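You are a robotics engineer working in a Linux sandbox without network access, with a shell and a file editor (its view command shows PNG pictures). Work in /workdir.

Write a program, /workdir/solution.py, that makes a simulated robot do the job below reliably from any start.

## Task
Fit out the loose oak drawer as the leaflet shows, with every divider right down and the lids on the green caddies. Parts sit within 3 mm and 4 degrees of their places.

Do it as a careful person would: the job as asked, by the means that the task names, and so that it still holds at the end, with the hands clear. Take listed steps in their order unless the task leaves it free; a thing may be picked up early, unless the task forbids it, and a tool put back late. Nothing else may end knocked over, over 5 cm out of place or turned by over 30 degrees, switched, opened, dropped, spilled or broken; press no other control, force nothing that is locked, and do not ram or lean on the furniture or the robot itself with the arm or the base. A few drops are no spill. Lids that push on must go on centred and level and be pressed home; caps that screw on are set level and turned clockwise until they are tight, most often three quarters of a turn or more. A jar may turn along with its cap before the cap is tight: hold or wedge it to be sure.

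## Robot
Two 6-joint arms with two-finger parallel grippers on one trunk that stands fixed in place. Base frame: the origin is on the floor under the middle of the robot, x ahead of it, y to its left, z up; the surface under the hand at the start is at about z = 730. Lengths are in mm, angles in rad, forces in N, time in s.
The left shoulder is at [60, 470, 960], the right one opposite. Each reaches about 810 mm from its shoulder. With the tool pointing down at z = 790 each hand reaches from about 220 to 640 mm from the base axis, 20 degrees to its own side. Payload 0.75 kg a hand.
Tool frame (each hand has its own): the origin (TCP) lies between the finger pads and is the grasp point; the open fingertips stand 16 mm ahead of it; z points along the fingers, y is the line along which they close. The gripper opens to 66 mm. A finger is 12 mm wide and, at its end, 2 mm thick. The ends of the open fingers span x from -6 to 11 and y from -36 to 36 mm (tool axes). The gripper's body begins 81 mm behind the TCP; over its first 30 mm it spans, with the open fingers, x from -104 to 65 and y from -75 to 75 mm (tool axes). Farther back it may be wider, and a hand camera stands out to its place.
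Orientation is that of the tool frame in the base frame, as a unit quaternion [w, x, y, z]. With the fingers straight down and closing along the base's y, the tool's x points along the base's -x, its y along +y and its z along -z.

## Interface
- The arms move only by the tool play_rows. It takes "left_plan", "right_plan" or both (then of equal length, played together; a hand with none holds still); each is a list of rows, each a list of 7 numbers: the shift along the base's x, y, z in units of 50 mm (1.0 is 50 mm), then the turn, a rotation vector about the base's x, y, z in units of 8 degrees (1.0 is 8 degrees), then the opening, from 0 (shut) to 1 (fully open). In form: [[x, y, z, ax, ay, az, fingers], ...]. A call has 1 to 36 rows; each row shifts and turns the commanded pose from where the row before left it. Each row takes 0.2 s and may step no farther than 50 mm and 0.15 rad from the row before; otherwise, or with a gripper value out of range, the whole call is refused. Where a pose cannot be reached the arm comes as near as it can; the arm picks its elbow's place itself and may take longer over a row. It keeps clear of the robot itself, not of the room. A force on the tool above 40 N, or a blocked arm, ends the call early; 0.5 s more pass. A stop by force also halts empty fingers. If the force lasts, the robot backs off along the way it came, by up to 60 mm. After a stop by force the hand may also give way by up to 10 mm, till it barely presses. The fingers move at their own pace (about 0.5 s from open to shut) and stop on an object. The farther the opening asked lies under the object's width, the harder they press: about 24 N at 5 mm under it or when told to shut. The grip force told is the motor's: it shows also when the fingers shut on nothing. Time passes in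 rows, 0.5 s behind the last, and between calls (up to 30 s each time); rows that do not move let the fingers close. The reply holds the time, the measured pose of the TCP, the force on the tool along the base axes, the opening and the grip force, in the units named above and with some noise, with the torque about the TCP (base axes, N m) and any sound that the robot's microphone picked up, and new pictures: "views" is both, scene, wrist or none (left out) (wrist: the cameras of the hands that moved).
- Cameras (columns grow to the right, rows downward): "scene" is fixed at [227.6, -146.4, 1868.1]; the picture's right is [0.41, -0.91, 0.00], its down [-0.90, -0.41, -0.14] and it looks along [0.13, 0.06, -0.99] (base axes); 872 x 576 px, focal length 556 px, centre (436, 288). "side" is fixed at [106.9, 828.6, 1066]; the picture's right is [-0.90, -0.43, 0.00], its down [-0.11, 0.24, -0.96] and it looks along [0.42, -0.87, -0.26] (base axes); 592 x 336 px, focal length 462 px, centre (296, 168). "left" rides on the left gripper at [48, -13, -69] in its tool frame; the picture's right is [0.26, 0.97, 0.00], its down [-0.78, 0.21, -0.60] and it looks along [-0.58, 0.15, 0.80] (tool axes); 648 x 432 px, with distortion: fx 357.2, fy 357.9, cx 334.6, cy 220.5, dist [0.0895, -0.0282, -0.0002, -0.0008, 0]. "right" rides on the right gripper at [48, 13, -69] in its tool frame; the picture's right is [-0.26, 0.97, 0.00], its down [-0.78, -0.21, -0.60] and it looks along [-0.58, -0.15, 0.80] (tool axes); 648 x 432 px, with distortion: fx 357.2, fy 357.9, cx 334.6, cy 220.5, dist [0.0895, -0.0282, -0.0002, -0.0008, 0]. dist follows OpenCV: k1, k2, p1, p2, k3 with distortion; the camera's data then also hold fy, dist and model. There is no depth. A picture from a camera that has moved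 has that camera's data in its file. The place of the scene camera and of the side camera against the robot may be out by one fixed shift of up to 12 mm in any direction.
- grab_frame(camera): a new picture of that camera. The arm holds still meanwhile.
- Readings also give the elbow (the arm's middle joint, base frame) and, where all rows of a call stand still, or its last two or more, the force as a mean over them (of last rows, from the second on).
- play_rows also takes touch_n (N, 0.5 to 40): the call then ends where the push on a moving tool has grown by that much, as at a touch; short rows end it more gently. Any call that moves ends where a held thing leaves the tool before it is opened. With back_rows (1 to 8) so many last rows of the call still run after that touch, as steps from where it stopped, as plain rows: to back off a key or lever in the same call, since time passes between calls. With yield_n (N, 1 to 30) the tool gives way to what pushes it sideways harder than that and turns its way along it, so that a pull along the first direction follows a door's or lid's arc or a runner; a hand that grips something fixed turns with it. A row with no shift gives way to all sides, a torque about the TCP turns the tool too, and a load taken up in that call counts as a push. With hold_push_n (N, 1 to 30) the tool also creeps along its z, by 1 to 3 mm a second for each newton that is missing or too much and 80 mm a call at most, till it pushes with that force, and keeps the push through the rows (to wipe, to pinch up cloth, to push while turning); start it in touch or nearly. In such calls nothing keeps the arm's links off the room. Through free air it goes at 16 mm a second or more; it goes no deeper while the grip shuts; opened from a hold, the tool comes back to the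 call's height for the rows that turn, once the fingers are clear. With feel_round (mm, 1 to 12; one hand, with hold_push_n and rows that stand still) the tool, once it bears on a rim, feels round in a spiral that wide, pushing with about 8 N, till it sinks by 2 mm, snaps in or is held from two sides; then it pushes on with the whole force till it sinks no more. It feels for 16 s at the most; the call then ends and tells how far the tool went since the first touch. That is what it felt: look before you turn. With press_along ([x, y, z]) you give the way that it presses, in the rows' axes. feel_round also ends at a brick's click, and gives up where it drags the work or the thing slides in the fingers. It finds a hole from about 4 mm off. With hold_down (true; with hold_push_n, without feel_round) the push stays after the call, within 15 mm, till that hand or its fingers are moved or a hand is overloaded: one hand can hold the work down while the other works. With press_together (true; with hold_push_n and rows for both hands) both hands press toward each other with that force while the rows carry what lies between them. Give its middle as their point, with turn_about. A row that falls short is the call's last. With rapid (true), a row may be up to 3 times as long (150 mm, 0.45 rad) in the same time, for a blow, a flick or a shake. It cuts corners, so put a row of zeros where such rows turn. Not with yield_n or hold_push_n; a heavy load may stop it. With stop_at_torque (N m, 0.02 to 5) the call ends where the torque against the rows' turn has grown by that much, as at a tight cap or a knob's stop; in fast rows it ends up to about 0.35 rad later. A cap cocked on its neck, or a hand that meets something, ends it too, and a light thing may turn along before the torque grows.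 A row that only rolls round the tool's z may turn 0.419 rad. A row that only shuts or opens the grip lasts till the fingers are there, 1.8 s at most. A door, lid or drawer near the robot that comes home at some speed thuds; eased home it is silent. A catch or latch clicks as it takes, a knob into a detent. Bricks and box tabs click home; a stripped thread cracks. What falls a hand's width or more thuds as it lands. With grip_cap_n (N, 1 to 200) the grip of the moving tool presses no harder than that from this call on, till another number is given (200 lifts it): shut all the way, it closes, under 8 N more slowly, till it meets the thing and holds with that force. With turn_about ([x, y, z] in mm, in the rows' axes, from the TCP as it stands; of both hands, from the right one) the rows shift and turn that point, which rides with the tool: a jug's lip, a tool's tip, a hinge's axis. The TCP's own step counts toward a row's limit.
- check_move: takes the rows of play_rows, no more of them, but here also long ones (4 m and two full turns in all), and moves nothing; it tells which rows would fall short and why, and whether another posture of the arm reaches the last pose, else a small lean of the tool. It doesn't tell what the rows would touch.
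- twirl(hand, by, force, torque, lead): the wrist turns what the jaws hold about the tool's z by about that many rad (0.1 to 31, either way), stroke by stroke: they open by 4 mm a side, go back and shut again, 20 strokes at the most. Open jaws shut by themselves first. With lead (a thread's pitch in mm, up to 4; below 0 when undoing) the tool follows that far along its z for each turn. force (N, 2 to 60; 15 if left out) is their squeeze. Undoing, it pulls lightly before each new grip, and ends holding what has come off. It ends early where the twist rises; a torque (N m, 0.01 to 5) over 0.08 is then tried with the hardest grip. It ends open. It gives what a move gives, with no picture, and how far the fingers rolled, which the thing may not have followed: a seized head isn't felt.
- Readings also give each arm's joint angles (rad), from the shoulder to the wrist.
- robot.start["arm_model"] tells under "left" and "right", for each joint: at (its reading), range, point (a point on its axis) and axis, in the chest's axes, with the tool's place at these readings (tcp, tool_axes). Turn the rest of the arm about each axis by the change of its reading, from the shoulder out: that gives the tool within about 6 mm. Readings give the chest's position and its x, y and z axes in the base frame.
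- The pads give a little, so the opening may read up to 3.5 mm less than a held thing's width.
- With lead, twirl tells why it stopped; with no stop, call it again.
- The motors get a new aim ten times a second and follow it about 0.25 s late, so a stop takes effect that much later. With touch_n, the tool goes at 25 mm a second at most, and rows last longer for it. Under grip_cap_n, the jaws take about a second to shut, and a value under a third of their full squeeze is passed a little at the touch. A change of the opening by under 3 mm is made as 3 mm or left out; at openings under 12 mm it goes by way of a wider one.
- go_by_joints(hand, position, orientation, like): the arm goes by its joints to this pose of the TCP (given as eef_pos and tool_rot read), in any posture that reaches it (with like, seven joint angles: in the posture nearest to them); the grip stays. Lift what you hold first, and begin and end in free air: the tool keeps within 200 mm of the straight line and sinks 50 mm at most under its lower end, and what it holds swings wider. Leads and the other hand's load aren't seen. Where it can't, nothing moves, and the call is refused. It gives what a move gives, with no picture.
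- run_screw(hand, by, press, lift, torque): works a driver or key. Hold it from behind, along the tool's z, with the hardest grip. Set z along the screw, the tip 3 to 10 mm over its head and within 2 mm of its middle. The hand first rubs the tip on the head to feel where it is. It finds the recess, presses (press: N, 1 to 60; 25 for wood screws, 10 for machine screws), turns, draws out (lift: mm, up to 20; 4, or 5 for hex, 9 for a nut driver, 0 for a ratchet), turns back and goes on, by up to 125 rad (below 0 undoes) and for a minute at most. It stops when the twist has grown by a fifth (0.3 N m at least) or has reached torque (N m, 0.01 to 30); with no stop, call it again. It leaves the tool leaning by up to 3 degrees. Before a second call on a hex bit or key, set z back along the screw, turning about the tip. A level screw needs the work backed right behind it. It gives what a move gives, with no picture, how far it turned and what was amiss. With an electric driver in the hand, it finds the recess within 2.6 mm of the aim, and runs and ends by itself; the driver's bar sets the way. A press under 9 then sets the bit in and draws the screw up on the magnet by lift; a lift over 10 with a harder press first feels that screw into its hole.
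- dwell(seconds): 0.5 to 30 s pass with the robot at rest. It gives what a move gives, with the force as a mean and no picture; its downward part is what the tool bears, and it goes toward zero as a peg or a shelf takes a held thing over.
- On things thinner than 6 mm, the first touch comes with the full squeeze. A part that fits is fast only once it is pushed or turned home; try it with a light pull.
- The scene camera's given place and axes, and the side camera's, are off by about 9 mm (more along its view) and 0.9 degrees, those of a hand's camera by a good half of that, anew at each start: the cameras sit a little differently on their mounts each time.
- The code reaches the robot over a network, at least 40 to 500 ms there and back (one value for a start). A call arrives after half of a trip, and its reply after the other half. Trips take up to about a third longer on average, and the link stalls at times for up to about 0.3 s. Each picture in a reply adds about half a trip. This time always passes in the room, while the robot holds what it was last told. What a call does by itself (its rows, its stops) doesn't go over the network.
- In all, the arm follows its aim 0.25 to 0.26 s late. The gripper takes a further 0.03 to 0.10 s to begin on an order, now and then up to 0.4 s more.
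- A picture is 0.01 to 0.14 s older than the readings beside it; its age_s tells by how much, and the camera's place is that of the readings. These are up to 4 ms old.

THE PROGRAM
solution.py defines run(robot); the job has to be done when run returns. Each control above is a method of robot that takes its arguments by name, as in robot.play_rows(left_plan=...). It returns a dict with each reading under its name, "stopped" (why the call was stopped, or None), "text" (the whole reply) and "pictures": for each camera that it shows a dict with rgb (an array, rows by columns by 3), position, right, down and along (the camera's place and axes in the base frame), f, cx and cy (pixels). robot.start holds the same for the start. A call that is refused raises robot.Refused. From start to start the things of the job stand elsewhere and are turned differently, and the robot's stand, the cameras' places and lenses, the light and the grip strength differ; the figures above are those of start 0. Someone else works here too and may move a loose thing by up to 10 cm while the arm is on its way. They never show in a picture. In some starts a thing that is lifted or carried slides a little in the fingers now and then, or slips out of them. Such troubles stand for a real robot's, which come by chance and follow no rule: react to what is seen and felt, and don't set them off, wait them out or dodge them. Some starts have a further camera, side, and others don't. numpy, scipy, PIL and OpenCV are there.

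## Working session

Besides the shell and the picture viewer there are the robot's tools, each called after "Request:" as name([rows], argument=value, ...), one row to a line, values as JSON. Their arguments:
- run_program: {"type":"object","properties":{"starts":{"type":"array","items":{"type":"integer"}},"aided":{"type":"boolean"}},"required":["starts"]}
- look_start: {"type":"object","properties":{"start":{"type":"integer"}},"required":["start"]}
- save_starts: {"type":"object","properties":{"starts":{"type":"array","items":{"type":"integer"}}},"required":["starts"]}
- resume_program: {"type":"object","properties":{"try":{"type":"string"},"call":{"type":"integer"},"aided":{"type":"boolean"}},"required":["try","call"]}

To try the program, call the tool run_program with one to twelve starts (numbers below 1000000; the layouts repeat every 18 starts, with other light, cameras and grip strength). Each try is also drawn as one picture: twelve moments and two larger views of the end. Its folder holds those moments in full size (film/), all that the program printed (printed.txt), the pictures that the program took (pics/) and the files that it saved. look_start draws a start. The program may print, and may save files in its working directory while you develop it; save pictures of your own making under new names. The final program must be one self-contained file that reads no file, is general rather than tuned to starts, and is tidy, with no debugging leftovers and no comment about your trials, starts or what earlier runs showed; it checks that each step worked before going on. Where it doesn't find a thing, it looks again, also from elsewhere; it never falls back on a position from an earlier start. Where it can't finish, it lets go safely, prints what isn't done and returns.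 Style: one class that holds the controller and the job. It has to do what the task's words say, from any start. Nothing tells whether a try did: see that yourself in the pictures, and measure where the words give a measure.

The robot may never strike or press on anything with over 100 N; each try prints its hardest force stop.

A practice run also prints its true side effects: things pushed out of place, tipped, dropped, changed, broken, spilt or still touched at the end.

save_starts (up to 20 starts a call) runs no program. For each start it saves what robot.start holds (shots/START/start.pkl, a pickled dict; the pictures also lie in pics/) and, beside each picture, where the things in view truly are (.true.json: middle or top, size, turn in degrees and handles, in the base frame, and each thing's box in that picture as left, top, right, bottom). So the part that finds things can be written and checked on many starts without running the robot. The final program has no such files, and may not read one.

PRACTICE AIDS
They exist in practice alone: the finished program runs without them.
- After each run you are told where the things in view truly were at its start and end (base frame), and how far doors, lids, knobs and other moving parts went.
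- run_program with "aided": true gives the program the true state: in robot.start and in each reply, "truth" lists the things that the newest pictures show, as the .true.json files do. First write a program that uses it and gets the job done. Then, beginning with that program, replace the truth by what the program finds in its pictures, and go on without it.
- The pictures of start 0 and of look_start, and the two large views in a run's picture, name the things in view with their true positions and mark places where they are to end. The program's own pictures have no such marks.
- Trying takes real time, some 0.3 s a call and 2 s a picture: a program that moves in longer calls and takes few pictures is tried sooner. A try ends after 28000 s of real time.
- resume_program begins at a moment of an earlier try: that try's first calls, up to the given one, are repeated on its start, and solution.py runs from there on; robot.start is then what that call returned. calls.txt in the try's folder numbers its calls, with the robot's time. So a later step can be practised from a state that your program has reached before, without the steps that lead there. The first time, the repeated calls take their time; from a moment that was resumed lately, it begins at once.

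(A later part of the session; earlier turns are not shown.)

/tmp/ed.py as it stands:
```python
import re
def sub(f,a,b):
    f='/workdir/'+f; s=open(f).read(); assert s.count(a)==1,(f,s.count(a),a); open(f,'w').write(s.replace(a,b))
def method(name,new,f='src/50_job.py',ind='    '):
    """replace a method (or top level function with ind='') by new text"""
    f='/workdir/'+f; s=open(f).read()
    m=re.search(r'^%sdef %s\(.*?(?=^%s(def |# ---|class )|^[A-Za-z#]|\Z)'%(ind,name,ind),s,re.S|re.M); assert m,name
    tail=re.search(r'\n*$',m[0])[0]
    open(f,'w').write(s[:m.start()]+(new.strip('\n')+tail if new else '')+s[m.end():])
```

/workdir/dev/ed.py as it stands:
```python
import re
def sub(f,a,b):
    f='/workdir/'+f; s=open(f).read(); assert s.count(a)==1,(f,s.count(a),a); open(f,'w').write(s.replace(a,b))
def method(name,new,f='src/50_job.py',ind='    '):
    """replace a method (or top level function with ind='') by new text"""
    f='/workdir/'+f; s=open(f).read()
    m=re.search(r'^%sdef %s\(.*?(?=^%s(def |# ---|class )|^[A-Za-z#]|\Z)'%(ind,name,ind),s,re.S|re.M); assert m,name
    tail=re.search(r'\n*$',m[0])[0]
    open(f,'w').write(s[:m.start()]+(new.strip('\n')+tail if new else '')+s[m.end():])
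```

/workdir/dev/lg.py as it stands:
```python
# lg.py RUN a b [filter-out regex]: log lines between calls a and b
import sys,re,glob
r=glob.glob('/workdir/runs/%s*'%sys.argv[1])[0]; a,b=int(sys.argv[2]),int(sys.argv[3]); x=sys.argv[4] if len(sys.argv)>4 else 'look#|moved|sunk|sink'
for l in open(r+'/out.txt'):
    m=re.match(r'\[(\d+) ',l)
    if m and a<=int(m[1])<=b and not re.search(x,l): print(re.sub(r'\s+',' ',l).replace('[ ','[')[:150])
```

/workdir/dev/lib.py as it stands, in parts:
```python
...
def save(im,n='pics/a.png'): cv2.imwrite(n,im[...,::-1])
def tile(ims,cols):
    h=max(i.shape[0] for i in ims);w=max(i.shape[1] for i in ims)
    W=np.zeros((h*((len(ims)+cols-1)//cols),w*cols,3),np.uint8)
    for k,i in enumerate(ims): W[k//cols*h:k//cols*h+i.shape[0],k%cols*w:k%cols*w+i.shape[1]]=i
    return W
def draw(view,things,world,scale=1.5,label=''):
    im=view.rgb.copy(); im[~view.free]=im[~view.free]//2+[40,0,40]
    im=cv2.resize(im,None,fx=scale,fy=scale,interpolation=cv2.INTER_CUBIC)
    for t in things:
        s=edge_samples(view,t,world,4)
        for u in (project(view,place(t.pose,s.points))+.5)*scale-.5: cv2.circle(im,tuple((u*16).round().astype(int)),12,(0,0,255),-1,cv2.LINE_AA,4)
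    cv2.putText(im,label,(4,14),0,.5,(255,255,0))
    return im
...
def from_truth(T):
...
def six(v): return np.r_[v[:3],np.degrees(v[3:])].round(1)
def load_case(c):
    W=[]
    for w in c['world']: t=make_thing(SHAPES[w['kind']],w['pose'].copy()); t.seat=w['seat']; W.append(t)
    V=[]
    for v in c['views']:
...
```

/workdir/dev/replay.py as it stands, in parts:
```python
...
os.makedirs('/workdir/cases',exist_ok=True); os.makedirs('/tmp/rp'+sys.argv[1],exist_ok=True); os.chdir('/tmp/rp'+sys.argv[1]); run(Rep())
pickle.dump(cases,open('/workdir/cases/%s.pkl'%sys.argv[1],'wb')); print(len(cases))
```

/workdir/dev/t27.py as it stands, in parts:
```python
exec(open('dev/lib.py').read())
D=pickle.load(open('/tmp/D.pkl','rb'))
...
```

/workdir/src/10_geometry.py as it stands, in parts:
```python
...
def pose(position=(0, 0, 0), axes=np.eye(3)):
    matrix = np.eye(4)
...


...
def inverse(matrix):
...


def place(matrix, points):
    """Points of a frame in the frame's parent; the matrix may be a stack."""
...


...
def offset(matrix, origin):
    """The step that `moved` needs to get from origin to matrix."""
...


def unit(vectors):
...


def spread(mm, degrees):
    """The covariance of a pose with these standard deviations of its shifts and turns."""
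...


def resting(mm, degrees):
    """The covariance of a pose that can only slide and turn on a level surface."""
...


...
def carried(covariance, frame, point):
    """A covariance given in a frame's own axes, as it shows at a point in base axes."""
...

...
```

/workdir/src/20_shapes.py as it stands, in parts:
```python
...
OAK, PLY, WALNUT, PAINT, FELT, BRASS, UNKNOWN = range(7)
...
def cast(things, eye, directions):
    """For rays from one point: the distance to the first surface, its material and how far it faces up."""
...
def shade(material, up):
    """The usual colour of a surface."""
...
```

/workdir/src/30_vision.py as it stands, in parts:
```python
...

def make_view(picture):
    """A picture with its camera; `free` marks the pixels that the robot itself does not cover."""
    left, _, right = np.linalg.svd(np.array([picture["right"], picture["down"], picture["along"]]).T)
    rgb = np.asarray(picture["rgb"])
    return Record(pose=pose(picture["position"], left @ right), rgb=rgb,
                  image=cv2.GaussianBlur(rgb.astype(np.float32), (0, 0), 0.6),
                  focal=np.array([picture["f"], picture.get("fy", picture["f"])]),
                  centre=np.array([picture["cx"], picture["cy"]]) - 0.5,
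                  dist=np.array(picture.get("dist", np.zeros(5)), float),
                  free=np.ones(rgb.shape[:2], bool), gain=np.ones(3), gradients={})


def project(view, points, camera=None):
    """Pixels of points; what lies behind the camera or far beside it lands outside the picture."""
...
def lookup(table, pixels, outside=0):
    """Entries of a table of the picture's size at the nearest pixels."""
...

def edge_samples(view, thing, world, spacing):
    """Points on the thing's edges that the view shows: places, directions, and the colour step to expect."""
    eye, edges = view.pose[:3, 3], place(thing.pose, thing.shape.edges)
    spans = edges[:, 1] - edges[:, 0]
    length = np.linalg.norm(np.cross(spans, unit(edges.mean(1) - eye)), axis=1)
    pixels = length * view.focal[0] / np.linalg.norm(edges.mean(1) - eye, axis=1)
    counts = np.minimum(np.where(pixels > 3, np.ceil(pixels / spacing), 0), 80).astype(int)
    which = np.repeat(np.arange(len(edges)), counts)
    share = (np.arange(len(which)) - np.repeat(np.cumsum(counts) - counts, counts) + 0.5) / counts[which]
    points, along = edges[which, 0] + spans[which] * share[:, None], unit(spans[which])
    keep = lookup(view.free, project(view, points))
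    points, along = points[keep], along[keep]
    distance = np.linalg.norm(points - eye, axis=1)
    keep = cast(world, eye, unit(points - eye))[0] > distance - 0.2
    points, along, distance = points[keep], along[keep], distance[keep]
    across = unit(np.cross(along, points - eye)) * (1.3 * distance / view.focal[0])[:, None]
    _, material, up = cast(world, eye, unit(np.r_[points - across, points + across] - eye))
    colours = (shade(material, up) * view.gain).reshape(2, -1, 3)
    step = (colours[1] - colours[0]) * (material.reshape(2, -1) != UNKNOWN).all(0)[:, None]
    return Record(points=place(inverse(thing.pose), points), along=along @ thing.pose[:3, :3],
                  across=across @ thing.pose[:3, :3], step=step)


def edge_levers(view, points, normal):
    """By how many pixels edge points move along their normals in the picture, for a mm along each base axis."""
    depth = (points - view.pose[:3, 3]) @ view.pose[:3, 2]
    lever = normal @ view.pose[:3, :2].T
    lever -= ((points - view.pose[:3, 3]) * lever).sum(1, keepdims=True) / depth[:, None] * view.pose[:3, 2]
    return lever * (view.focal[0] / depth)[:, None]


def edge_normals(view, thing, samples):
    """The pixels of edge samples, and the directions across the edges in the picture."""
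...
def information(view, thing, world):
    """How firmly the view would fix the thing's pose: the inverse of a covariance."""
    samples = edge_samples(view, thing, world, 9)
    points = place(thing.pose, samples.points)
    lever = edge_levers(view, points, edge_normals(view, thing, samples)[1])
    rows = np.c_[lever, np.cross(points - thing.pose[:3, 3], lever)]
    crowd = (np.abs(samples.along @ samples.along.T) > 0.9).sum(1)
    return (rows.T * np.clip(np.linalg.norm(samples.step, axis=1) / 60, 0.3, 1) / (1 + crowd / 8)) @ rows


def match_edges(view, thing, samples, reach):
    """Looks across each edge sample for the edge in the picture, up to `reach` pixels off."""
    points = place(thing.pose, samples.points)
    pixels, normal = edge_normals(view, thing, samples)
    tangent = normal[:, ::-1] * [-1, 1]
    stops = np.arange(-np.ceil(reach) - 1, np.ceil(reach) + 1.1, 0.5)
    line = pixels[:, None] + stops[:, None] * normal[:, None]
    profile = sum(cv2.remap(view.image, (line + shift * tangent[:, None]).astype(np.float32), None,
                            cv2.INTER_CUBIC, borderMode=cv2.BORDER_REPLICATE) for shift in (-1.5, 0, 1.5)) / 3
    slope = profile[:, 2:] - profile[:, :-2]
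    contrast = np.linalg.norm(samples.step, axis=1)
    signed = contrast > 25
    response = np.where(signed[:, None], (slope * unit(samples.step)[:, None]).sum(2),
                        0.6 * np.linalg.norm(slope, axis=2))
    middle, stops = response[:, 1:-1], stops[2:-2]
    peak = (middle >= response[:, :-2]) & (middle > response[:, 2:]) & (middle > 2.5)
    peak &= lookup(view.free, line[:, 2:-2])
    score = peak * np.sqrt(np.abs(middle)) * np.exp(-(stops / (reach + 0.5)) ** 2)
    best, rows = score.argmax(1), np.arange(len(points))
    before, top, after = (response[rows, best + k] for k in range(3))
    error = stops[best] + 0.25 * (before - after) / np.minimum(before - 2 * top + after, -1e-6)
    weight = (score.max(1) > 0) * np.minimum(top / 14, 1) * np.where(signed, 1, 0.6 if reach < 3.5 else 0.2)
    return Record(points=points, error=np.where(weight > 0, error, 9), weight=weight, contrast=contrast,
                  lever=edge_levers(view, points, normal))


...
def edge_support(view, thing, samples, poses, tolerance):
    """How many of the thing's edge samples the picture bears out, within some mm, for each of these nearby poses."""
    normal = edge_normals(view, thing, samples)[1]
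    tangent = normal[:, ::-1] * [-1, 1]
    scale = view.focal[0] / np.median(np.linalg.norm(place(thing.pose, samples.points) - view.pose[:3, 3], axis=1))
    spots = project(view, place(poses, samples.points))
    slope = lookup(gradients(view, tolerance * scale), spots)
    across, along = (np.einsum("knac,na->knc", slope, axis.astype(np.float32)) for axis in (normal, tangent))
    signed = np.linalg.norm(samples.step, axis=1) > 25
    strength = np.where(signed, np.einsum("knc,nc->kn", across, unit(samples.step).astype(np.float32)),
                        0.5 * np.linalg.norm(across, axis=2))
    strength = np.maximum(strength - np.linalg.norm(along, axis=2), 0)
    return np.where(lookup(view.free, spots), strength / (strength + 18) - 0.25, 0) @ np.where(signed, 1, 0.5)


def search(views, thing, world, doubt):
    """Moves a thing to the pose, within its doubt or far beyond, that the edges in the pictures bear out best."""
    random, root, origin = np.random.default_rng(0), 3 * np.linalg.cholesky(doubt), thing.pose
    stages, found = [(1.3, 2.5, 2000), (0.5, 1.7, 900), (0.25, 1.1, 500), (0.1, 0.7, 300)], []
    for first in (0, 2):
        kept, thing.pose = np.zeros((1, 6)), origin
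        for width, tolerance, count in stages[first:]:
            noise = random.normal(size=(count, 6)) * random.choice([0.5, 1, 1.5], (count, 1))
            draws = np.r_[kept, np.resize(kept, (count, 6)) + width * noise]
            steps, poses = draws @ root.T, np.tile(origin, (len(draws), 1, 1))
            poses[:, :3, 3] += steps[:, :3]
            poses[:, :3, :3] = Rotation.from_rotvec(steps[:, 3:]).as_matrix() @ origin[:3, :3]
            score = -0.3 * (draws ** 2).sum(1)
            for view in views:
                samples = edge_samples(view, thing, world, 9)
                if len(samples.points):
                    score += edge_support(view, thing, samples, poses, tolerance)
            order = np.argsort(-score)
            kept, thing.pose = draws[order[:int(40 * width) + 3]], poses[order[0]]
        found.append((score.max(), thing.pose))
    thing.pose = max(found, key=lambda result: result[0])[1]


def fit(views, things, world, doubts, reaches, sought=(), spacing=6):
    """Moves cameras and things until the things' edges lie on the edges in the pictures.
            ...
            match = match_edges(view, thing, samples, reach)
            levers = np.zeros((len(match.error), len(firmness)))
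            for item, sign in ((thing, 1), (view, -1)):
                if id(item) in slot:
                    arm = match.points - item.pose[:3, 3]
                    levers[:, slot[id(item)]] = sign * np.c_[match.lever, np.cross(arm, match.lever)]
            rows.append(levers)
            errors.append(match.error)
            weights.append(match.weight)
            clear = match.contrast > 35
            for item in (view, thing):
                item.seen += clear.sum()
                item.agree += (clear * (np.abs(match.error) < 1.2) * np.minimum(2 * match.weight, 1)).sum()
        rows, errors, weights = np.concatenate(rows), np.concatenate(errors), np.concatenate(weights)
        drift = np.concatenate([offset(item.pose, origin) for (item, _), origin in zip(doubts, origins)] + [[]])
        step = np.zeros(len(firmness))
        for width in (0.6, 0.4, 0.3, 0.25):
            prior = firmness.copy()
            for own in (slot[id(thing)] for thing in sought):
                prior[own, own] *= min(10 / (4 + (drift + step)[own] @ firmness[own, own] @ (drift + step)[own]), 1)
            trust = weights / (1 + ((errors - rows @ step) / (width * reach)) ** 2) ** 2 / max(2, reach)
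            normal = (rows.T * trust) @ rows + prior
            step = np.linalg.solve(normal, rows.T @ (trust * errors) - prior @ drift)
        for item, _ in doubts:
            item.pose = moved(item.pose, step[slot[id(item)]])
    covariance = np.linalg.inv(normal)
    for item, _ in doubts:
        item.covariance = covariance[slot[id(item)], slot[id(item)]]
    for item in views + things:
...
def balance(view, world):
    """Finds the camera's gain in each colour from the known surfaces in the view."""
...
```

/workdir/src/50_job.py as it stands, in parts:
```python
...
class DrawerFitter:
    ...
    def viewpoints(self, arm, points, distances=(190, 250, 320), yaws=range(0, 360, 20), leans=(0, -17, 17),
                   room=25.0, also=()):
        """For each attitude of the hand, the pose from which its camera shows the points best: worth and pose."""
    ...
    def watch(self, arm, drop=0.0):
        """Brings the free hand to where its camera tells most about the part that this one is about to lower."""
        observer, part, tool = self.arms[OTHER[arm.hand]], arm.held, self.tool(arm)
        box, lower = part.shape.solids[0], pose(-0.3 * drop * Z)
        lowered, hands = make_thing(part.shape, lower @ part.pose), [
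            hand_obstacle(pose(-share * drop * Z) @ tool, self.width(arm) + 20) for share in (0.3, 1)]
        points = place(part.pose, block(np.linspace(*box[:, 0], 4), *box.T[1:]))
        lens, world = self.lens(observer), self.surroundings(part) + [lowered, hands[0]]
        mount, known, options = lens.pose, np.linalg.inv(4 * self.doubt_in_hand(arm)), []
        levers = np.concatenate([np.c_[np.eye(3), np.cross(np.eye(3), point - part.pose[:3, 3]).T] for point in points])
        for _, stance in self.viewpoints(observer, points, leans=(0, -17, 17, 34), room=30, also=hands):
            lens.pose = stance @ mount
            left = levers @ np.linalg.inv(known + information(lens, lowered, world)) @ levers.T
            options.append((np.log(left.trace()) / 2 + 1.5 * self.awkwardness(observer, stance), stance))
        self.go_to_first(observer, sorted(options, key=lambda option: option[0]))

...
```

```bash
cd /workdir; python3 - <<'E'
exec(open('/workdir/dev/ed.py').read())
F='src/30_vision.py'
method('edge_samples','''
def edge_samples(view, thing, world, spacing):
    """Points on the thing's edges that the view shows: places, directions, and the colour step to expect.

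    Close to the camera, where edges look round, `zoom` pixels count as one. Edges that fall together in the
    picture each have a `share` of it."""
    eye, edges = view.pose[:3, 3], place(thing.pose, thing.shape.edges)
    spans = edges[:, 1] - edges[:, 0]
    length = np.linalg.norm(np.cross(spans, unit(edges.mean(1) - eye)), axis=1)
    pixels = length * np.minimum(view.focal[0] / np.linalg.norm(edges.mean(1) - eye, axis=1), FINEST)
    counts = np.minimum(np.where(pixels > 3, np.ceil(pixels / spacing), 0), 80).astype(int)
    which = np.repeat(np.arange(len(edges)), counts)
    part = (np.arange(len(which)) - np.repeat(np.cumsum(counts) - counts, counts) + 0.5) / counts[which]
    points = edges[which, 0] + spans[which] * part[:, None]
    keep = np.flatnonzero(lookup(view.free, project(view, points)))
    distance = np.linalg.norm(points[keep] - eye, axis=1)
    shown = cast(world, eye, unit(points[keep] - eye))[0] > distance - 0.2
    points, along, scale = points[keep[shown]], unit(spans[which[keep[shown]]]), view.focal[0] / distance[shown]
    zoom = np.maximum(scale / FINEST, 1)
    across = unit(np.cross(along, points - eye)) * (1.3 * zoom / scale)[:, None]
    _, material, up = cast(world, eye, unit(np.r_[points - across, points + across] - eye))
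    colours = (shade(material, up) * view.gain).reshape(2, -1, 3)
    step = (colours[1] - colours[0]) * (material.reshape(2, -1) != UNKNOWN).all(0)[:, None]
    samples = Record(points=place(inverse(thing.pose), points), along=along @ thing.pose[:3, :3],
                     across=across @ thing.pose[:3, :3], step=step, zoom=zoom, which=which[keep[shown]])
    pixels, normal = edge_normals(view, thing, samples)
    aside, ahead = (np.abs(axis @ pixels.T - (axis * pixels).sum(1, keepdims=True)) / zoom[:, None]
                    for axis in (normal, normal[:, ::-1] * [-1, 1]))
    twins = (aside < 2) & (ahead < spacing / 2) & (np.abs(normal @ normal.T) > 0.95)
    samples.share = 1 / (1 + (twins & (samples.which != samples.which[:, None])).any(1))
    return samples
''',F,'')
sub(F,'''def make_view(''','''FINEST = 2.2             # pixels a mm; no edge is sharper than that


def make_view(''')
sub(F,'''    tangent = normal[:, ::-1] * [-1, 1]
    stops = np.arange(-np.ceil(reach) - 1, np.ceil(reach) + 1.1, 0.5)
    line = pixels[:, None] + stops[:, None] * normal[:, None]''','''    stride = normal * samples.zoom[:, None]
    tangent = stride[:, ::-1] * [-1, 1]
    stops = np.arange(-np.ceil(reach) - 1, np.ceil(reach) + 1.1, 0.5)
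    line = pixels[:, None] + stops[:, None] * stride[:, None]''')
sub(F,'''weight=weight, contrast=contrast,
                  lever=edge_levers(view, points, normal))''','''weight=weight, contrast=contrast,
                  lever=edge_levers(view, points, normal) / samples.zoom[:, None])''')
sub(F,'''edge_normals(view, thing, samples)[1])
    rows''','''edge_normals(view, thing, samples)[1]) / samples.zoom[:, None]
    rows''')
sub(F,'''    return np.where(lookup(view.free, spots), strength / (strength + 18) - 0.25, 0) @ np.where(signed, 1, 0.5)''',
'''    weight = samples.share * np.where(signed, 1, 0.5)
    return np.where(lookup(view.free, spots), strength / (strength + 18) - 0.25, 0) @ weight''')
sub(F,'weights.append(match.weight)','weights.append(match.weight * samples.share)')
sub(F,'''    across, along = (np.einsum("knac,na->knc", slope, axis.astype(np.float32)) for axis in (normal, tangent))''',
'''    across, along = (slope[:, :, 0] * axis[:, :1] + slope[:, :, 1] * axis[:, 1:]
                     for axis in (normal.astype(np.float32), tangent.astype(np.float32)))''')
sub('src/50_job.py','self.viewpoints(observer, points, leans=(0, -17, 17, 34), room=30, also=hands)','self.viewpoints(observer, points, (190, 250, 320, 400), leans=(0, -17, -34, -50),\n                                         room=30, also=hands)')
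E
cat > dev/t25.py <<'E'
exec(open('dev/lib.py').read())
import time,collections
if os.environ.get('SET'): exec(os.environ['SET'])
runs=sys.argv[1].split(','); show=[int(a) for a in sys.argv[2:]]; ims=[]; E=collections.defaultdict(list); RES=collections.defaultdict(list)
for run in runs:
 for c in pickle.load(open('cases/%s.pkl'%run,'rb')):
    if not c['doubts'] or (show and c['call'] not in show): continue
    i,d=c['doubts'][0]; H=[T for T,j in c['held'].values() if j==i]
    W,V,world=load_case(c); p=W[i]; dr=W[1]; old=p.pose
    if p is dr: continue
    d=carried(spread((1.3,.5,1.5),(0.6, 1.4, 1.5) if p.kind == "lid" else (.35,1.4,.35)),H[0]@pose(10*Z),p.pose[:3,3]) if H else spread(1,.6)
    for v in V: balance(v,world)
    fit(V,[W[0],dr,p],world,[(dr,resting(1.2,.35)),(p,d)]+[(v,v.doubt) for v in V],(6,4,3,2,1.5,1.5),[dr,p])
    if p.agree>.6:
        for v in V:
            s=edge_samples(v,p,world,6)
            if not len(s.points): continue
            m=match_edges(v,p,s,2); mm=m.error/np.linalg.norm(m.lever,axis=1); a=unit(s.across)
            for q,al,ac,e,w in zip(s.points,s.along,a,mm,m.weight):
                if w>.7 and s.zoom.max()>1.1 and p.kind.endswith(('caddy','lid')):
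                    out=np.sign(q)*(abs(al)<.5); key=(p.kind[-5:],'vert' if abs(al[2])>.5 else 'z%d'%round(q[2]),int(round(abs(q[:2]).max())))
                    rad=np.r_[out[:2],0]; RES[key].append((e,ac@rad,ac[2]))
    T=from_truth(c['truth']); td=[t for t in T if t.kind=='drawer']; tp=[t for t in T if t.kind==p.kind]
    if show: ims+=[draw(v,[dr,p],world,1.2,str(c['call'])) for v in V if v.seen]
    if not td or not tp: continue
    tp=min(tp,key=lambda t:np.linalg.norm(t.pose[:3,3]-p.pose[:3,3]))
    e=(inverse(dr.pose)@p.pose)[:3,3]-(inverse(td[0].pose)@tp.pose)[:3,3]; tl=np.degrees(np.arccos(abs(p.pose[2,2])))
    if np.linalg.norm(p.pose[:2,3]-dr.pose[:2,3])>200: continue
    bad=np.abs(e).max()>2.5 or abs(tl-tp.tilt)>2.5; E[p.kind].append(np.r_[abs(e),abs(tl-tp.tilt),p.agree,bad])
    if show: print('%d %s %.2f/%d'%(c['call'],p.kind[:4],p.agree,p.seen),e.round(1),'%.1f/%d'%(tl,tp.tilt),'BAD' if bad else '',end=' | ')
    elif bad: print(run[-3:],c['call'],end=', ')
print()
for k,e in E.items(): print(k,len(e),np.median(e,0)[:5],np.mean(e,0))
for k,r in sorted(RES.items()):
    r=np.array(r)
    if len(r)>60: print(k,len(r),'out,up',np.linalg.solve(r[:,1:].T@r[:,1:]+np.eye(2)*3,r[:,1:].T@r[:,0]))
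if show: save(tile(ims,2))
E
timeout 500 python3 dev/t25.py 021_start0,021_start6,021_start7 > /tmp/o1 & timeout 500 python3 dev/t25.py 015_start0,015_start17,019_start0,019_start5; wait; cat /tmp/o1
```

```text
rt0 34, rt0 179, rt0 288, rt0 300, t17 156, t17 170, t17 234, t17 320, rt0 181, rt0 185, rt0 187, rt0 189, rt0 191, rt0 196, rt0 198, rt0 202, rt0 277, rt0 281, rt5 66, rt5 68, rt5 72, 
one-slot divider 26 [0.77 0.55 0.68 0.7  0.86] [0.75 1.04 0.92 0.9  0.86 0.15]
lane divider 97 [0.57 0.7  0.77 0.57 0.9 ] [0.89 1.11 2.61 1.67 0.85 0.12]
long divider 26 [0.41 0.58 0.99 0.54 0.79] [0.63 0.65 2.38 1.17 0.75 0.12]
short divider 14 [0.65 0.45 1.07 0.6  0.74] [0.74 0.61 1.21 0.62 0.73 0.14]
rt0 38, rt0 40, rt0 42, rt0 59, rt0 66, rt0 68, rt0 70, rt0 89, rt0 92, rt0 96, rt0 182, rt0 184, rt0 189, rt0 191, rt6 35, rt6 103, rt6 160, rt6 164, rt7 98, rt7 162, 
green caddy 42 [0.51 0.52 0.45 0.71 0.76] [0.9  0.63 0.9  1.51 0.75 0.19]
walnut caddy 42 [0.43 0.64 0.51 0.48 0.75] [0.49 0.76 1.3  0.56 0.75 0.12]
lid 28 [0.51 0.53 0.48 0.61 0.8 ] [0.54 0.8  0.89 0.9  0.78 0.25]
('caddy', 'vert', 22) 79 out,up [0.12 0.  ]
('caddy', 'vert', 27) 410 out,up [-0.16  0.  ]
('caddy', 'z-29', 27) 352 out,up [ 0.  -0.3]
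('caddy', 'z29', 22) 2775 out,up [ 0.22 -0.07]
('caddy', 'z29', 27) 3462 out,up [-0.09 -0.14]
('lid', 'z0', 27) 182 out,up [-0.13 -0.2 ]
('lid', 'z5', 27) 669 out,up [0.05 0.05]
```

```bash
cd /workdir; timeout 100 python3 dev/t25.py 021_start0 38 59 89 182 | head -1; python3 -c "
import cv2; i=cv2.imread('pics/a.png'); cv2.imwrite('pics/a.png',cv2.resize(i,None,fx=.8,fy=.8,interpolation=cv2.INTER_AREA))"
```

```text
38 gree 0.64/48 [-0.2 -1.4  3.5] 0.5/1 BAD | 59 gree 0.36/61 [0.6 0.6 4.6] 2.2/2 BAD | 89 waln 0.48/56 [0.7 1.5 8.4] 0.6/1 BAD | 182 lid 0.65/90 [ 0.5 -0.3 -2.9] 1.5/5 BAD | 
```

View /workdir/pics/a.png

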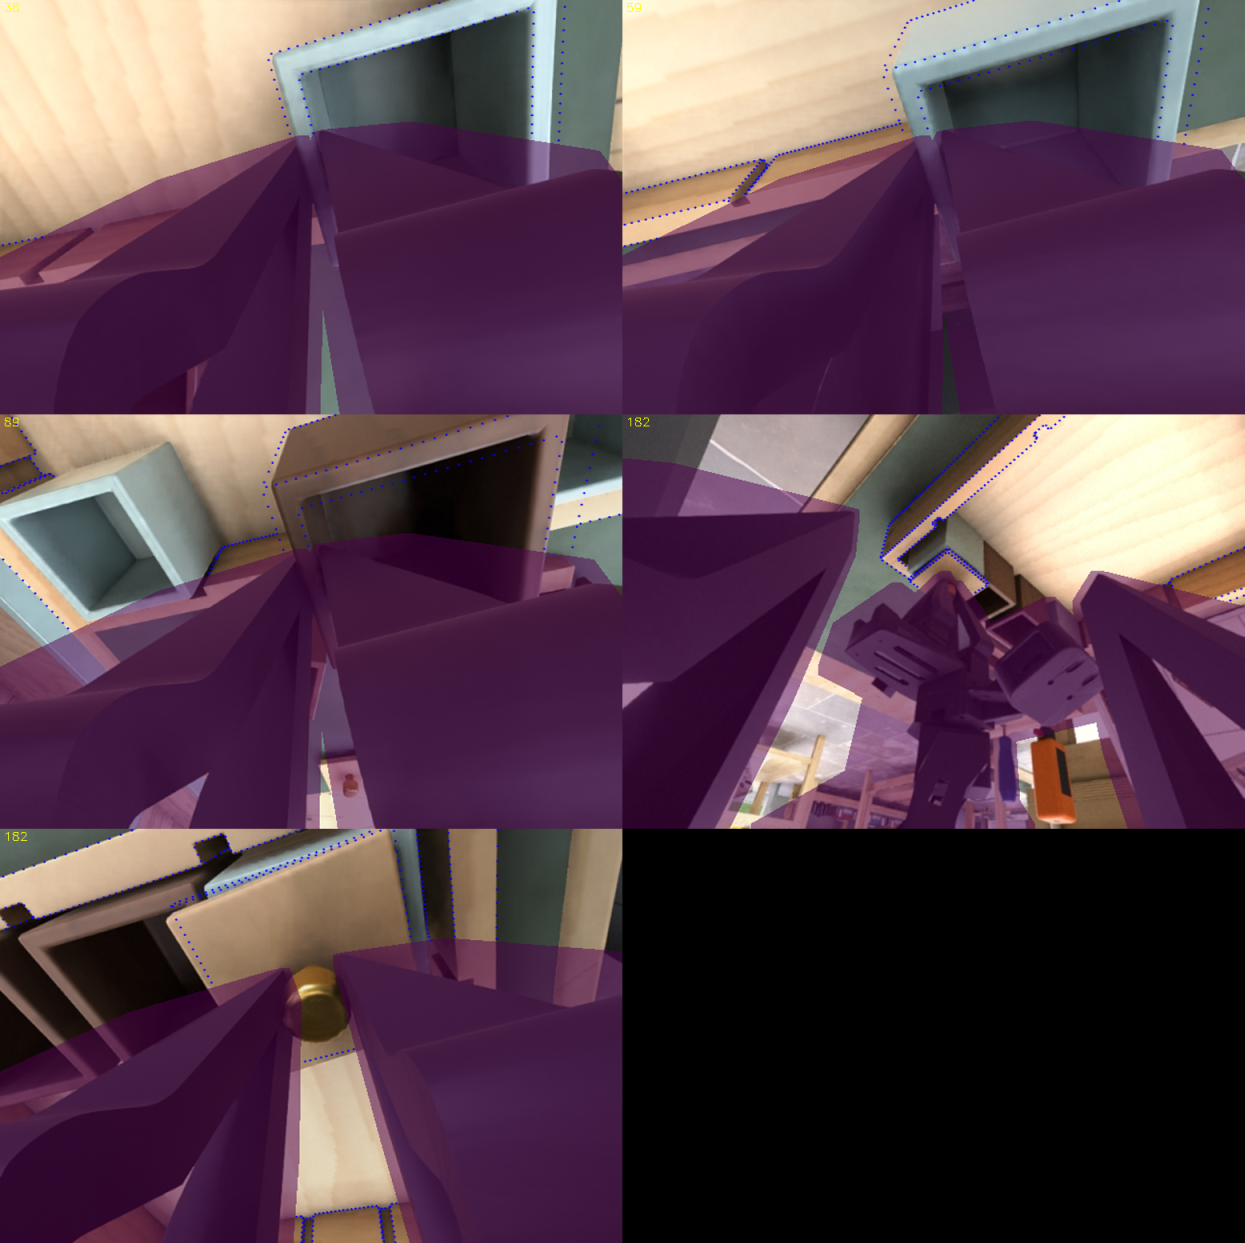

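```bash
cd /workdir; cat > /tmp/b.py <<'E'
exec(open('dev/lib.py').read())
ims=[]
for call in (59,89):
    c=[x for x in pickle.load(open('cases/021_start0.pkl','rb')) if x['call']==call][0]
    W,V,world=load_case(c); p=W[c['doubts'][0][0]]; v=V[1]; balance(v,world); H=list(c['held'].values())[0][0]; o=p.pose
    print(v.gain); ims.append(draw(v,[p],world,1,'init'))
    s=edge_samples(v,p,world,9)
    for tol in (2.5,1.1,.7): print(tol,edge_support(v,p,s,np.array([pose(Z*z)@o for z in range(-6,10,2)]),tol))
    for k in np.unique(s.which): m=s.which==k; print(p.shape.edges[k].ravel(),m.sum(),s.step[m].mean(0).round(),s.share[m].mean())
    d=carried(spread((1.3,.5,1.5),(.35,1.4,.35)),H@pose(10*Z),p.pose[:3,3]); search([v],p,world,d); print(six(offset(p.pose,o))); ims.append(draw(v,[p],world,1,'search'))
save(tile([i[:220] for i in ims],2))
E
timeout 100 python3 /tmp/b.py
```

```text
[1.06 1.06 1.12]
2.5 [ 7.3   7.42  5.58  0.91 -3.21 -4.63 -5.83 -7.03]
1.1 [ 8.17  8.07  3.87 -2.09 -5.64 -7.95 -7.73 -8.21]
0.7 [ 7.88  7.72  2.56 -4.1  -7.7  -8.33 -8.19 -8.4 ]
[-27. -27.  29.  27. -27.  29.] 5 [56. 77. 99.] 1.0
[-22. -22.  29.  22. -22.  29.] 5 [-72. -80. -92.] 1.0
[-22.  22.  29.  22.  22.  29.] 2 [72. 80. 92.] 1.0
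[-27.  27.  29.  27.  27.  29.] 3 [ 40. -25. -71.] 1.0
[ 27. -27. -29.  27.  27. -29.] 5 [-138.  -86.  -53.] 1.0
[ 22. -22.  29.  22.  22.  29.] 11 [-33. -36. -42.] 1.0
[ 27. -27.  29.  27.  27.  29.] 10 [72. 80. 92.] 1.0
[ 27.  27. -29.  27.  27.  29.] 3 [-138.  -86.  -53.] 1.0
[ 1.7 -0.5 -6.6  0.8 -3.6  0.6]
[0.98 0.98 1.01]
2.5 [ 9.39 10.08  8.14  6.34  3.62  1.3  -1.86 -2.93]
1.1 [ 9.43 10.22  9.69  6.72  3.44  0.47 -1.84 -4.46]
0.7 [ 8.56  9.19  7.04  5.32  1.77 -0.69 -3.36 -5.24]
[-27. -27.  29.  27. -27.  29.] 5 [ -9. -54. -52.] 1.0
[-22. -22.  29.  22. -22.  29.] 5 [-55. -41. -39.] 1.0
[-22.  22.  29.  22.  22.  29.] 2 [55. 41. 39.] 1.0
[-27.  27.  29.  27.  27.  29.] 3 [79. 82. 53.] 1.0
[ 27. -27. -29.  27.  27. -29.] 5 [-157. -152. -121.] 1.0
[ 22. -22.  29.  22.  22.  29.] 11 [-25. -19. -18.] 1.0
[ 27. -27.  29.  27.  27.  29.] 10 [55. 41. 39.] 1.0
[ 27.  27. -29.  27.  27.  29.] 3 [-157. -152. -121.] 1.0
[-0.1 -1.1 -6.8  0.9  0.5 -0.1]
```

View /workdir/pics/a.png

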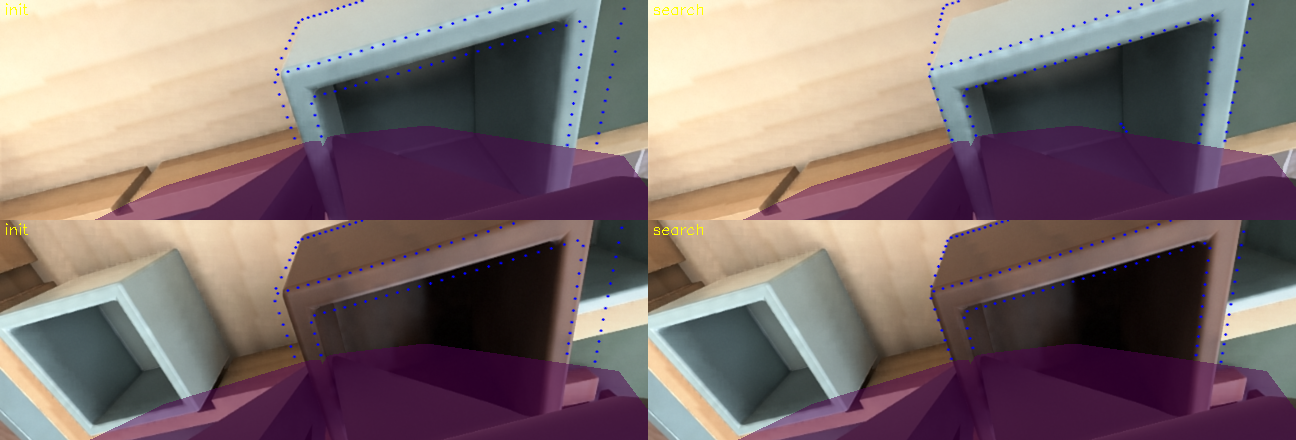

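```bash
cd /workdir; python3 - <<'E'
exec(open('/workdir/dev/ed.py').read())
sub('src/30_vision.py',' ** 2) ** 2 / max(2, reach)',' ** 2) ** 2 / max(2, reach - 4)')
sub('src/30_vision.py','score = -0.3 * (draws ** 2).sum(1)','score = -1.5 * np.log1p((draws ** 2).sum(1))')
E
timeout 500 python3 dev/t25.py 021_start0,021_start6,021_start7 > /tmp/o1 & timeout 500 python3 dev/t25.py 015_start0,015_start17,019_start0,019_start5; wait; head -4 /tmp/o1
```

```text
rt0 34, rt0 179, rt0 288, rt0 300, t17 156, t17 234, t17 320, rt0 181, rt0 185, rt0 187, rt0 189, rt0 191, rt0 196, rt0 198, rt0 202, rt0 277, rt0 281, rt5 66, rt5 68, rt5 72, 
one-slot divider 26 [0.77 0.53 0.68 0.7  0.87] [0.75 1.02 0.91 0.89 0.86 0.15]
lane divider 97 [0.58 0.7  0.77 0.57 0.9 ] [0.9  1.02 2.71 1.69 0.86 0.11]
long divider 26 [0.41 0.58 0.93 0.51 0.79] [0.63 0.64 2.35 1.14 0.75 0.12]
short divider 14 [0.7  0.46 1.09 0.6  0.74] [0.76 0.62 1.21 0.62 0.73 0.14]
rt0 38, rt0 40, rt0 42, rt0 59, rt0 66, rt0 68, rt0 70, rt0 89, rt0 92, rt0 96, rt0 182, rt0 184, rt0 189, rt0 191, rt6 35, rt6 103, rt6 160, rt6 164, rt7 98, rt7 162, 
green caddy 42 [0.5  0.52 0.44 0.68 0.76] [0.9  0.63 0.93 1.5  0.74 0.19]
walnut caddy 42 [0.43 0.62 0.57 0.5  0.75] [0.48 0.75 1.3  0.56 0.75 0.12]
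lid 28 [0.54 0.56 0.53 0.6  0.79] [0.56 0.81 0.9  0.9  0.77 0.25]
```

```bash
cd /workdir; cat > /tmp/b.py <<'E'
exec(open('dev/lib.py').read())
C=pickle.load(open('cases/021_start0.pkl','rb'))
_s=search
def search(views,t,w,d):
    o=t.pose; _s(views,t,w,d); print('search',t.kind,six(offset(t.pose,o)))
for call in (59,89):
  for R in ((6,),(6,4,3),(6,4,3,2,1.5,1.5)):
    c=[x for x in C if x['call']==call][0]
    W,V,world=load_case(c); p=W[c['doubts'][0][0]]; H=list(c['held'].values())[0][0]; o=p.pose; dr=W[1]
    for v in V: balance(v,world)
    d=carried(spread((1.3,.5,1.5),(.35,1.4,.35)),H@pose(10*Z),p.pose[:3,3]); c0=V[1].pose
    fit(V,[W[0],dr,p],world,[(dr,resting(1.2,.35)),(p,d)]+[(v,v.doubt) for v in V],R,[dr,p]); print(R,six(offset(p.pose,o)),six(offset(V[1].pose,c0)),p.agree)
E
timeout 100 python3 /tmp/b.py
```

```text
search drawer [-0.2 -1.1 -0.   0.   0.   0. ]
search green caddy [-1.7  0.5 -4.3  0.3  2.5 -0.2]
(6,) [-0.5 -0.  -4.5  0.2  1.   0.1] [ 0.6  0.1  1.   0.  -0.1  0. ] 0.6327663131957288
search drawer [-0.2 -1.1 -0.   0.   0.   0. ]
search green caddy [-1.7  0.5 -4.3  0.3  2.5 -0.2]
(6, 4, 3) [-0.6  0.  -4.2  0.2  1.1  0. ] [ 0.6  0.   1.1  0.  -0.1  0. ] 0.7547220438768784
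search drawer [-0.2 -1.1 -0.   0.   0.   0. ]
search green caddy [-1.7  0.5 -4.3  0.3  2.5 -0.2]
(6, 4, 3, 2, 1.5, 1.5) [-0.   0.2 -0.9  0.   0.3  0. ] [ 0.  -0.5  0.6  0.1 -0.   0. ] 0.34707207038653937
search drawer [ 0.1 -0.1 -0.   0.  -0.  -0.2]
search walnut caddy [-0.  -0.3 -7.7  2.5  0.4 -0.1]
(6,) [ 0.1 -0.6 -6.6  1.8 -0.  -0.1] [-0.1  0.2  0.7  0.1 -0.1  0. ] 0.430509656338957
search drawer [ 0.1 -0.1 -0.   0.  -0.  -0.2]
search walnut caddy [-0.  -0.3 -7.7  2.5  0.4 -0.1]
(6, 4, 3) [ 0.1 -0.4 -5.3  1.8  0.  -0.2] [-0.2  0.2  0.5  0.  -0.1  0. ] 0.6662654805495529
search drawer [ 0.1 -0.1 -0.   0.  -0.  -0.2]
search walnut caddy [-0.  -0.3 -7.7  2.5  0.4 -0.1]
(6, 4, 3, 2, 1.5, 1.5) [-0.   0.4  0.1  1.1 -0.  -0.1] [-0.   0.  -0.2 -0.  -0.   0. ] 0.465445147007939
```

```bash
cd /workdir; python3 - <<'E'
exec(open('/workdir/dev/ed.py').read())
sub('src/30_vision.py','/ (width * reach))','/ max(width * reach, FLO))')
E
for f in 0.9 1.4; do SET="FLO=$f" timeout 280 python3 dev/t25.py 021_start0,021_start6,021_start7 > /tmp/o1 & SET="FLO=$f" timeout 280 python3 dev/t25.py 015_start0,015_start17,019_start0,019_start5; wait; head -4 /tmp/o1; done
```

```text
rt0 34, rt0 179, rt0 288, rt0 300, t17 156, t17 234, t17 320, rt0 101, rt0 104, rt0 181, rt0 185, rt0 187, rt0 189, rt0 191, rt0 196, rt0 198, rt0 202, rt0 277, rt5 66, rt5 68, rt5 72, 
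one-slot divider 26 [0.63 0.54 0.73 0.66 0.89] [0.77 1.01 0.93 0.84 0.88 0.15]
lane divider 97 [0.54 0.65 0.78 0.5  0.92] [0.91 0.98 2.76 1.64 0.88 0.13]
long divider 26 [0.36 0.49 0.8  0.42 0.82] [0.64 0.61 2.22 0.95 0.78 0.12]
short divider 14 [0.57 0.41 0.91 0.64 0.76] [0.7  0.61 1.06 0.66 0.77 0.07]
rt0 40, rt0 42, rt0 66, rt0 68, rt0 70, rt0 89, rt0 92, rt0 182, rt0 184, rt0 191, rt6 35, rt7 98, 
green caddy 42 [0.47 0.38 0.4  0.54 0.8 ] [0.89 0.63 0.7  1.44 0.78 0.14]
walnut caddy 42 [0.44 0.51 0.56 0.52 0.78] [0.49 0.72 0.9  0.59 0.79 0.07]
lid 28 [0.56 0.52 0.41 0.53 0.85] [0.55 0.6  0.59 0.93 0.83 0.11]
rt0 34, rt0 179, rt0 288, rt0 300, t17 156, t17 234, t17 320, rt0 101, rt0 104, rt0 181, rt0 185, rt0 187, rt0 189, rt0 191, rt0 196, rt0 198, rt0 202, rt0 277, rt5 66, rt5 68, rt5 72, 
one-slot divider 26 [0.69 0.57 0.7  0.66 0.91] [0.85 1.01 1.06 0.83 0.89 0.15]
lane divider 97 [0.54 0.63 0.78 0.52 0.93] [0.9  0.99 2.85 1.68 0.89 0.13]
long divider 26 [0.39 0.4  0.62 0.4  0.83] [0.7  0.79 2.49 0.69 0.81 0.12]
short divider 14 [0.51 0.48 0.96 0.64 0.76] [0.64 0.65 1.07 0.65 0.77 0.07]
rt0 42, rt0 66, rt0 68, rt0 70, rt0 89, rt0 92, rt0 182, rt0 184, rt0 191, rt6 35, rt7 98, 
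green caddy 42 [0.5  0.42 0.37 0.5  0.8 ] [0.89 0.64 0.61 1.43 0.81 0.12]
walnut caddy 42 [0.47 0.45 0.56 0.53 0.8 ] [0.51 0.69 0.78 0.61 0.8  0.07]
lid 28 [0.47 0.61 0.4  0.48 0.88] [0.53 0.59 0.53 0.88 0.88 0.11]
```

```bash
cd /workdir; sed -i 's/max(width \* reach, FLO)/max(width * reach, 1.1)/' src/30_vision.py; python3 dev/lg.py 019_start0 165 203 'look#|moved|sunk' | cut -c1-140; timeout 100 python3 dev/t25.py 019_start0 181 187 | head -1;  python3 -c "
import cv2; i=cv2.imread('pics/a.png'); cv2.imwrite('pics/a.png',cv2.resize(i,None,fx=.8,fy=.8,interpolation=cv2.INTER_AREA))"
```

```text
[165 t404] DONE lane divider est [-0.8 -0. 0.7 0.1 0.2 0.1] TRUE [-0.1 -1.2 0. ] yaw 0.0 tilt 0.0 
[165 t404] PLAN lane divider [-65. 0.] cost 2.5 slide 0 (('left', 72),) [467. 275. 759.] lean 12 cpu 0.8 
[174 t422] PUT lane divider left 
[178 t441] est [6.4 1.4 61.7 2.9 -1.9 1.2] TRUE [6.8 0.5 64. ] yaw 1.0 tilt 2.0 grip [-0.2 0.1 1.1 0.6 -1.9 -0.2] 
[181 t446] est [-0.1 -1. 55.6 -1.6 -0.5 -0.1] TRUE [0.8 -1.8 58. ] yaw 0.0 tilt 2.0 grip [0.2 -0. 0.6 1.3 -0.9 0. ] 
[183 t450] sink [49. 35. 2.] from [-0.1 -0.4 50.5 0.1 0.1 0.1] 
[185 t456] est [0.2 -0.1 35. -1.3 -0.8 -0.1] TRUE [0.8 -0.8 38. ] yaw 0.0 tilt 1.0 grip [-0.1 0.2 1.4 1.8 0.2 0.3] 
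[185 t456] sink [35. 21. 2.] from [0.2 -0.1 35. -1.3 -0.8 -0.1] 
[187 t464] est [0.1 -0.7 22. -0.1 -0.2 -0.1] TRUE [0.8 -0.8 26. ] yaw 0.0 tilt 2.0 grip [-0.1 0.2 1.4 1.8 0.2 0.3] 
[187 t464] sink [21. 7. 2.] from [0.1 -0.7 22. -0.1 -0.2 -0.1] 
[189 t472] est [-0.3 0. 8.8 -1.9 -0.7 -0.1] TRUE [0.8 -0.8 13. ] yaw 0.0 tilt 3.0 grip [-0.1 0.3 -0.2 2.1 1.9 0.3] 
[191 t476] est [0. -0.5 23. -0. -0.3 0.1] TRUE [0.8 -1.8 27. ] yaw 0.0 tilt 2.0 grip [-0.1 0.3 -0.2 2.1 1.9 0.3] 
[194 t481] sink [17.5 3.5 2.7] from [-0.4 1.6 14.9 0.3 0.3 -0. ] 
[196 t488] est [-1.1 -0.1 -3.3 0.5 0.3 -0.2] TRUE [0.8 0.2 2. ] yaw 0.0 tilt 2.0 grip [1.2 1. 2.5 1.9 1.3 0.5] 
[196 t488] sink [3.5 -9. 0. ] from [-1.1 -0.1 -3.3 0.5 0.3 -0.2] 
[198 t491] est [-1.1 0.1 -4.1 -1.7 0.2 -0.2] TRUE [0.8 0.2 0. ] yaw 0.0 tilt 2.0 grip [0.3 1. 1.1 1.9 2.8 0.6] 
[202 t498] DONE lane divider est [-1.3 0.4 -4. -1.8 0.1 -0.2] TRUE [-0.2 0.2 0. ] yaw 0.0 tilt 0.0 
[202 t498] PLAN long divider [0. -74.] cost 3.1 slide 0 (('left', 134), ('right', 88)) [545. 362. 755.] lean 24 cpu 1.4 
181 lane 0.88/43 [-0.8  1.2 -3. ] 0.6/2 BAD | 187 lane 0.67/39 [-0.9  0.3 -3. ] 0.6/2 BAD | 
```

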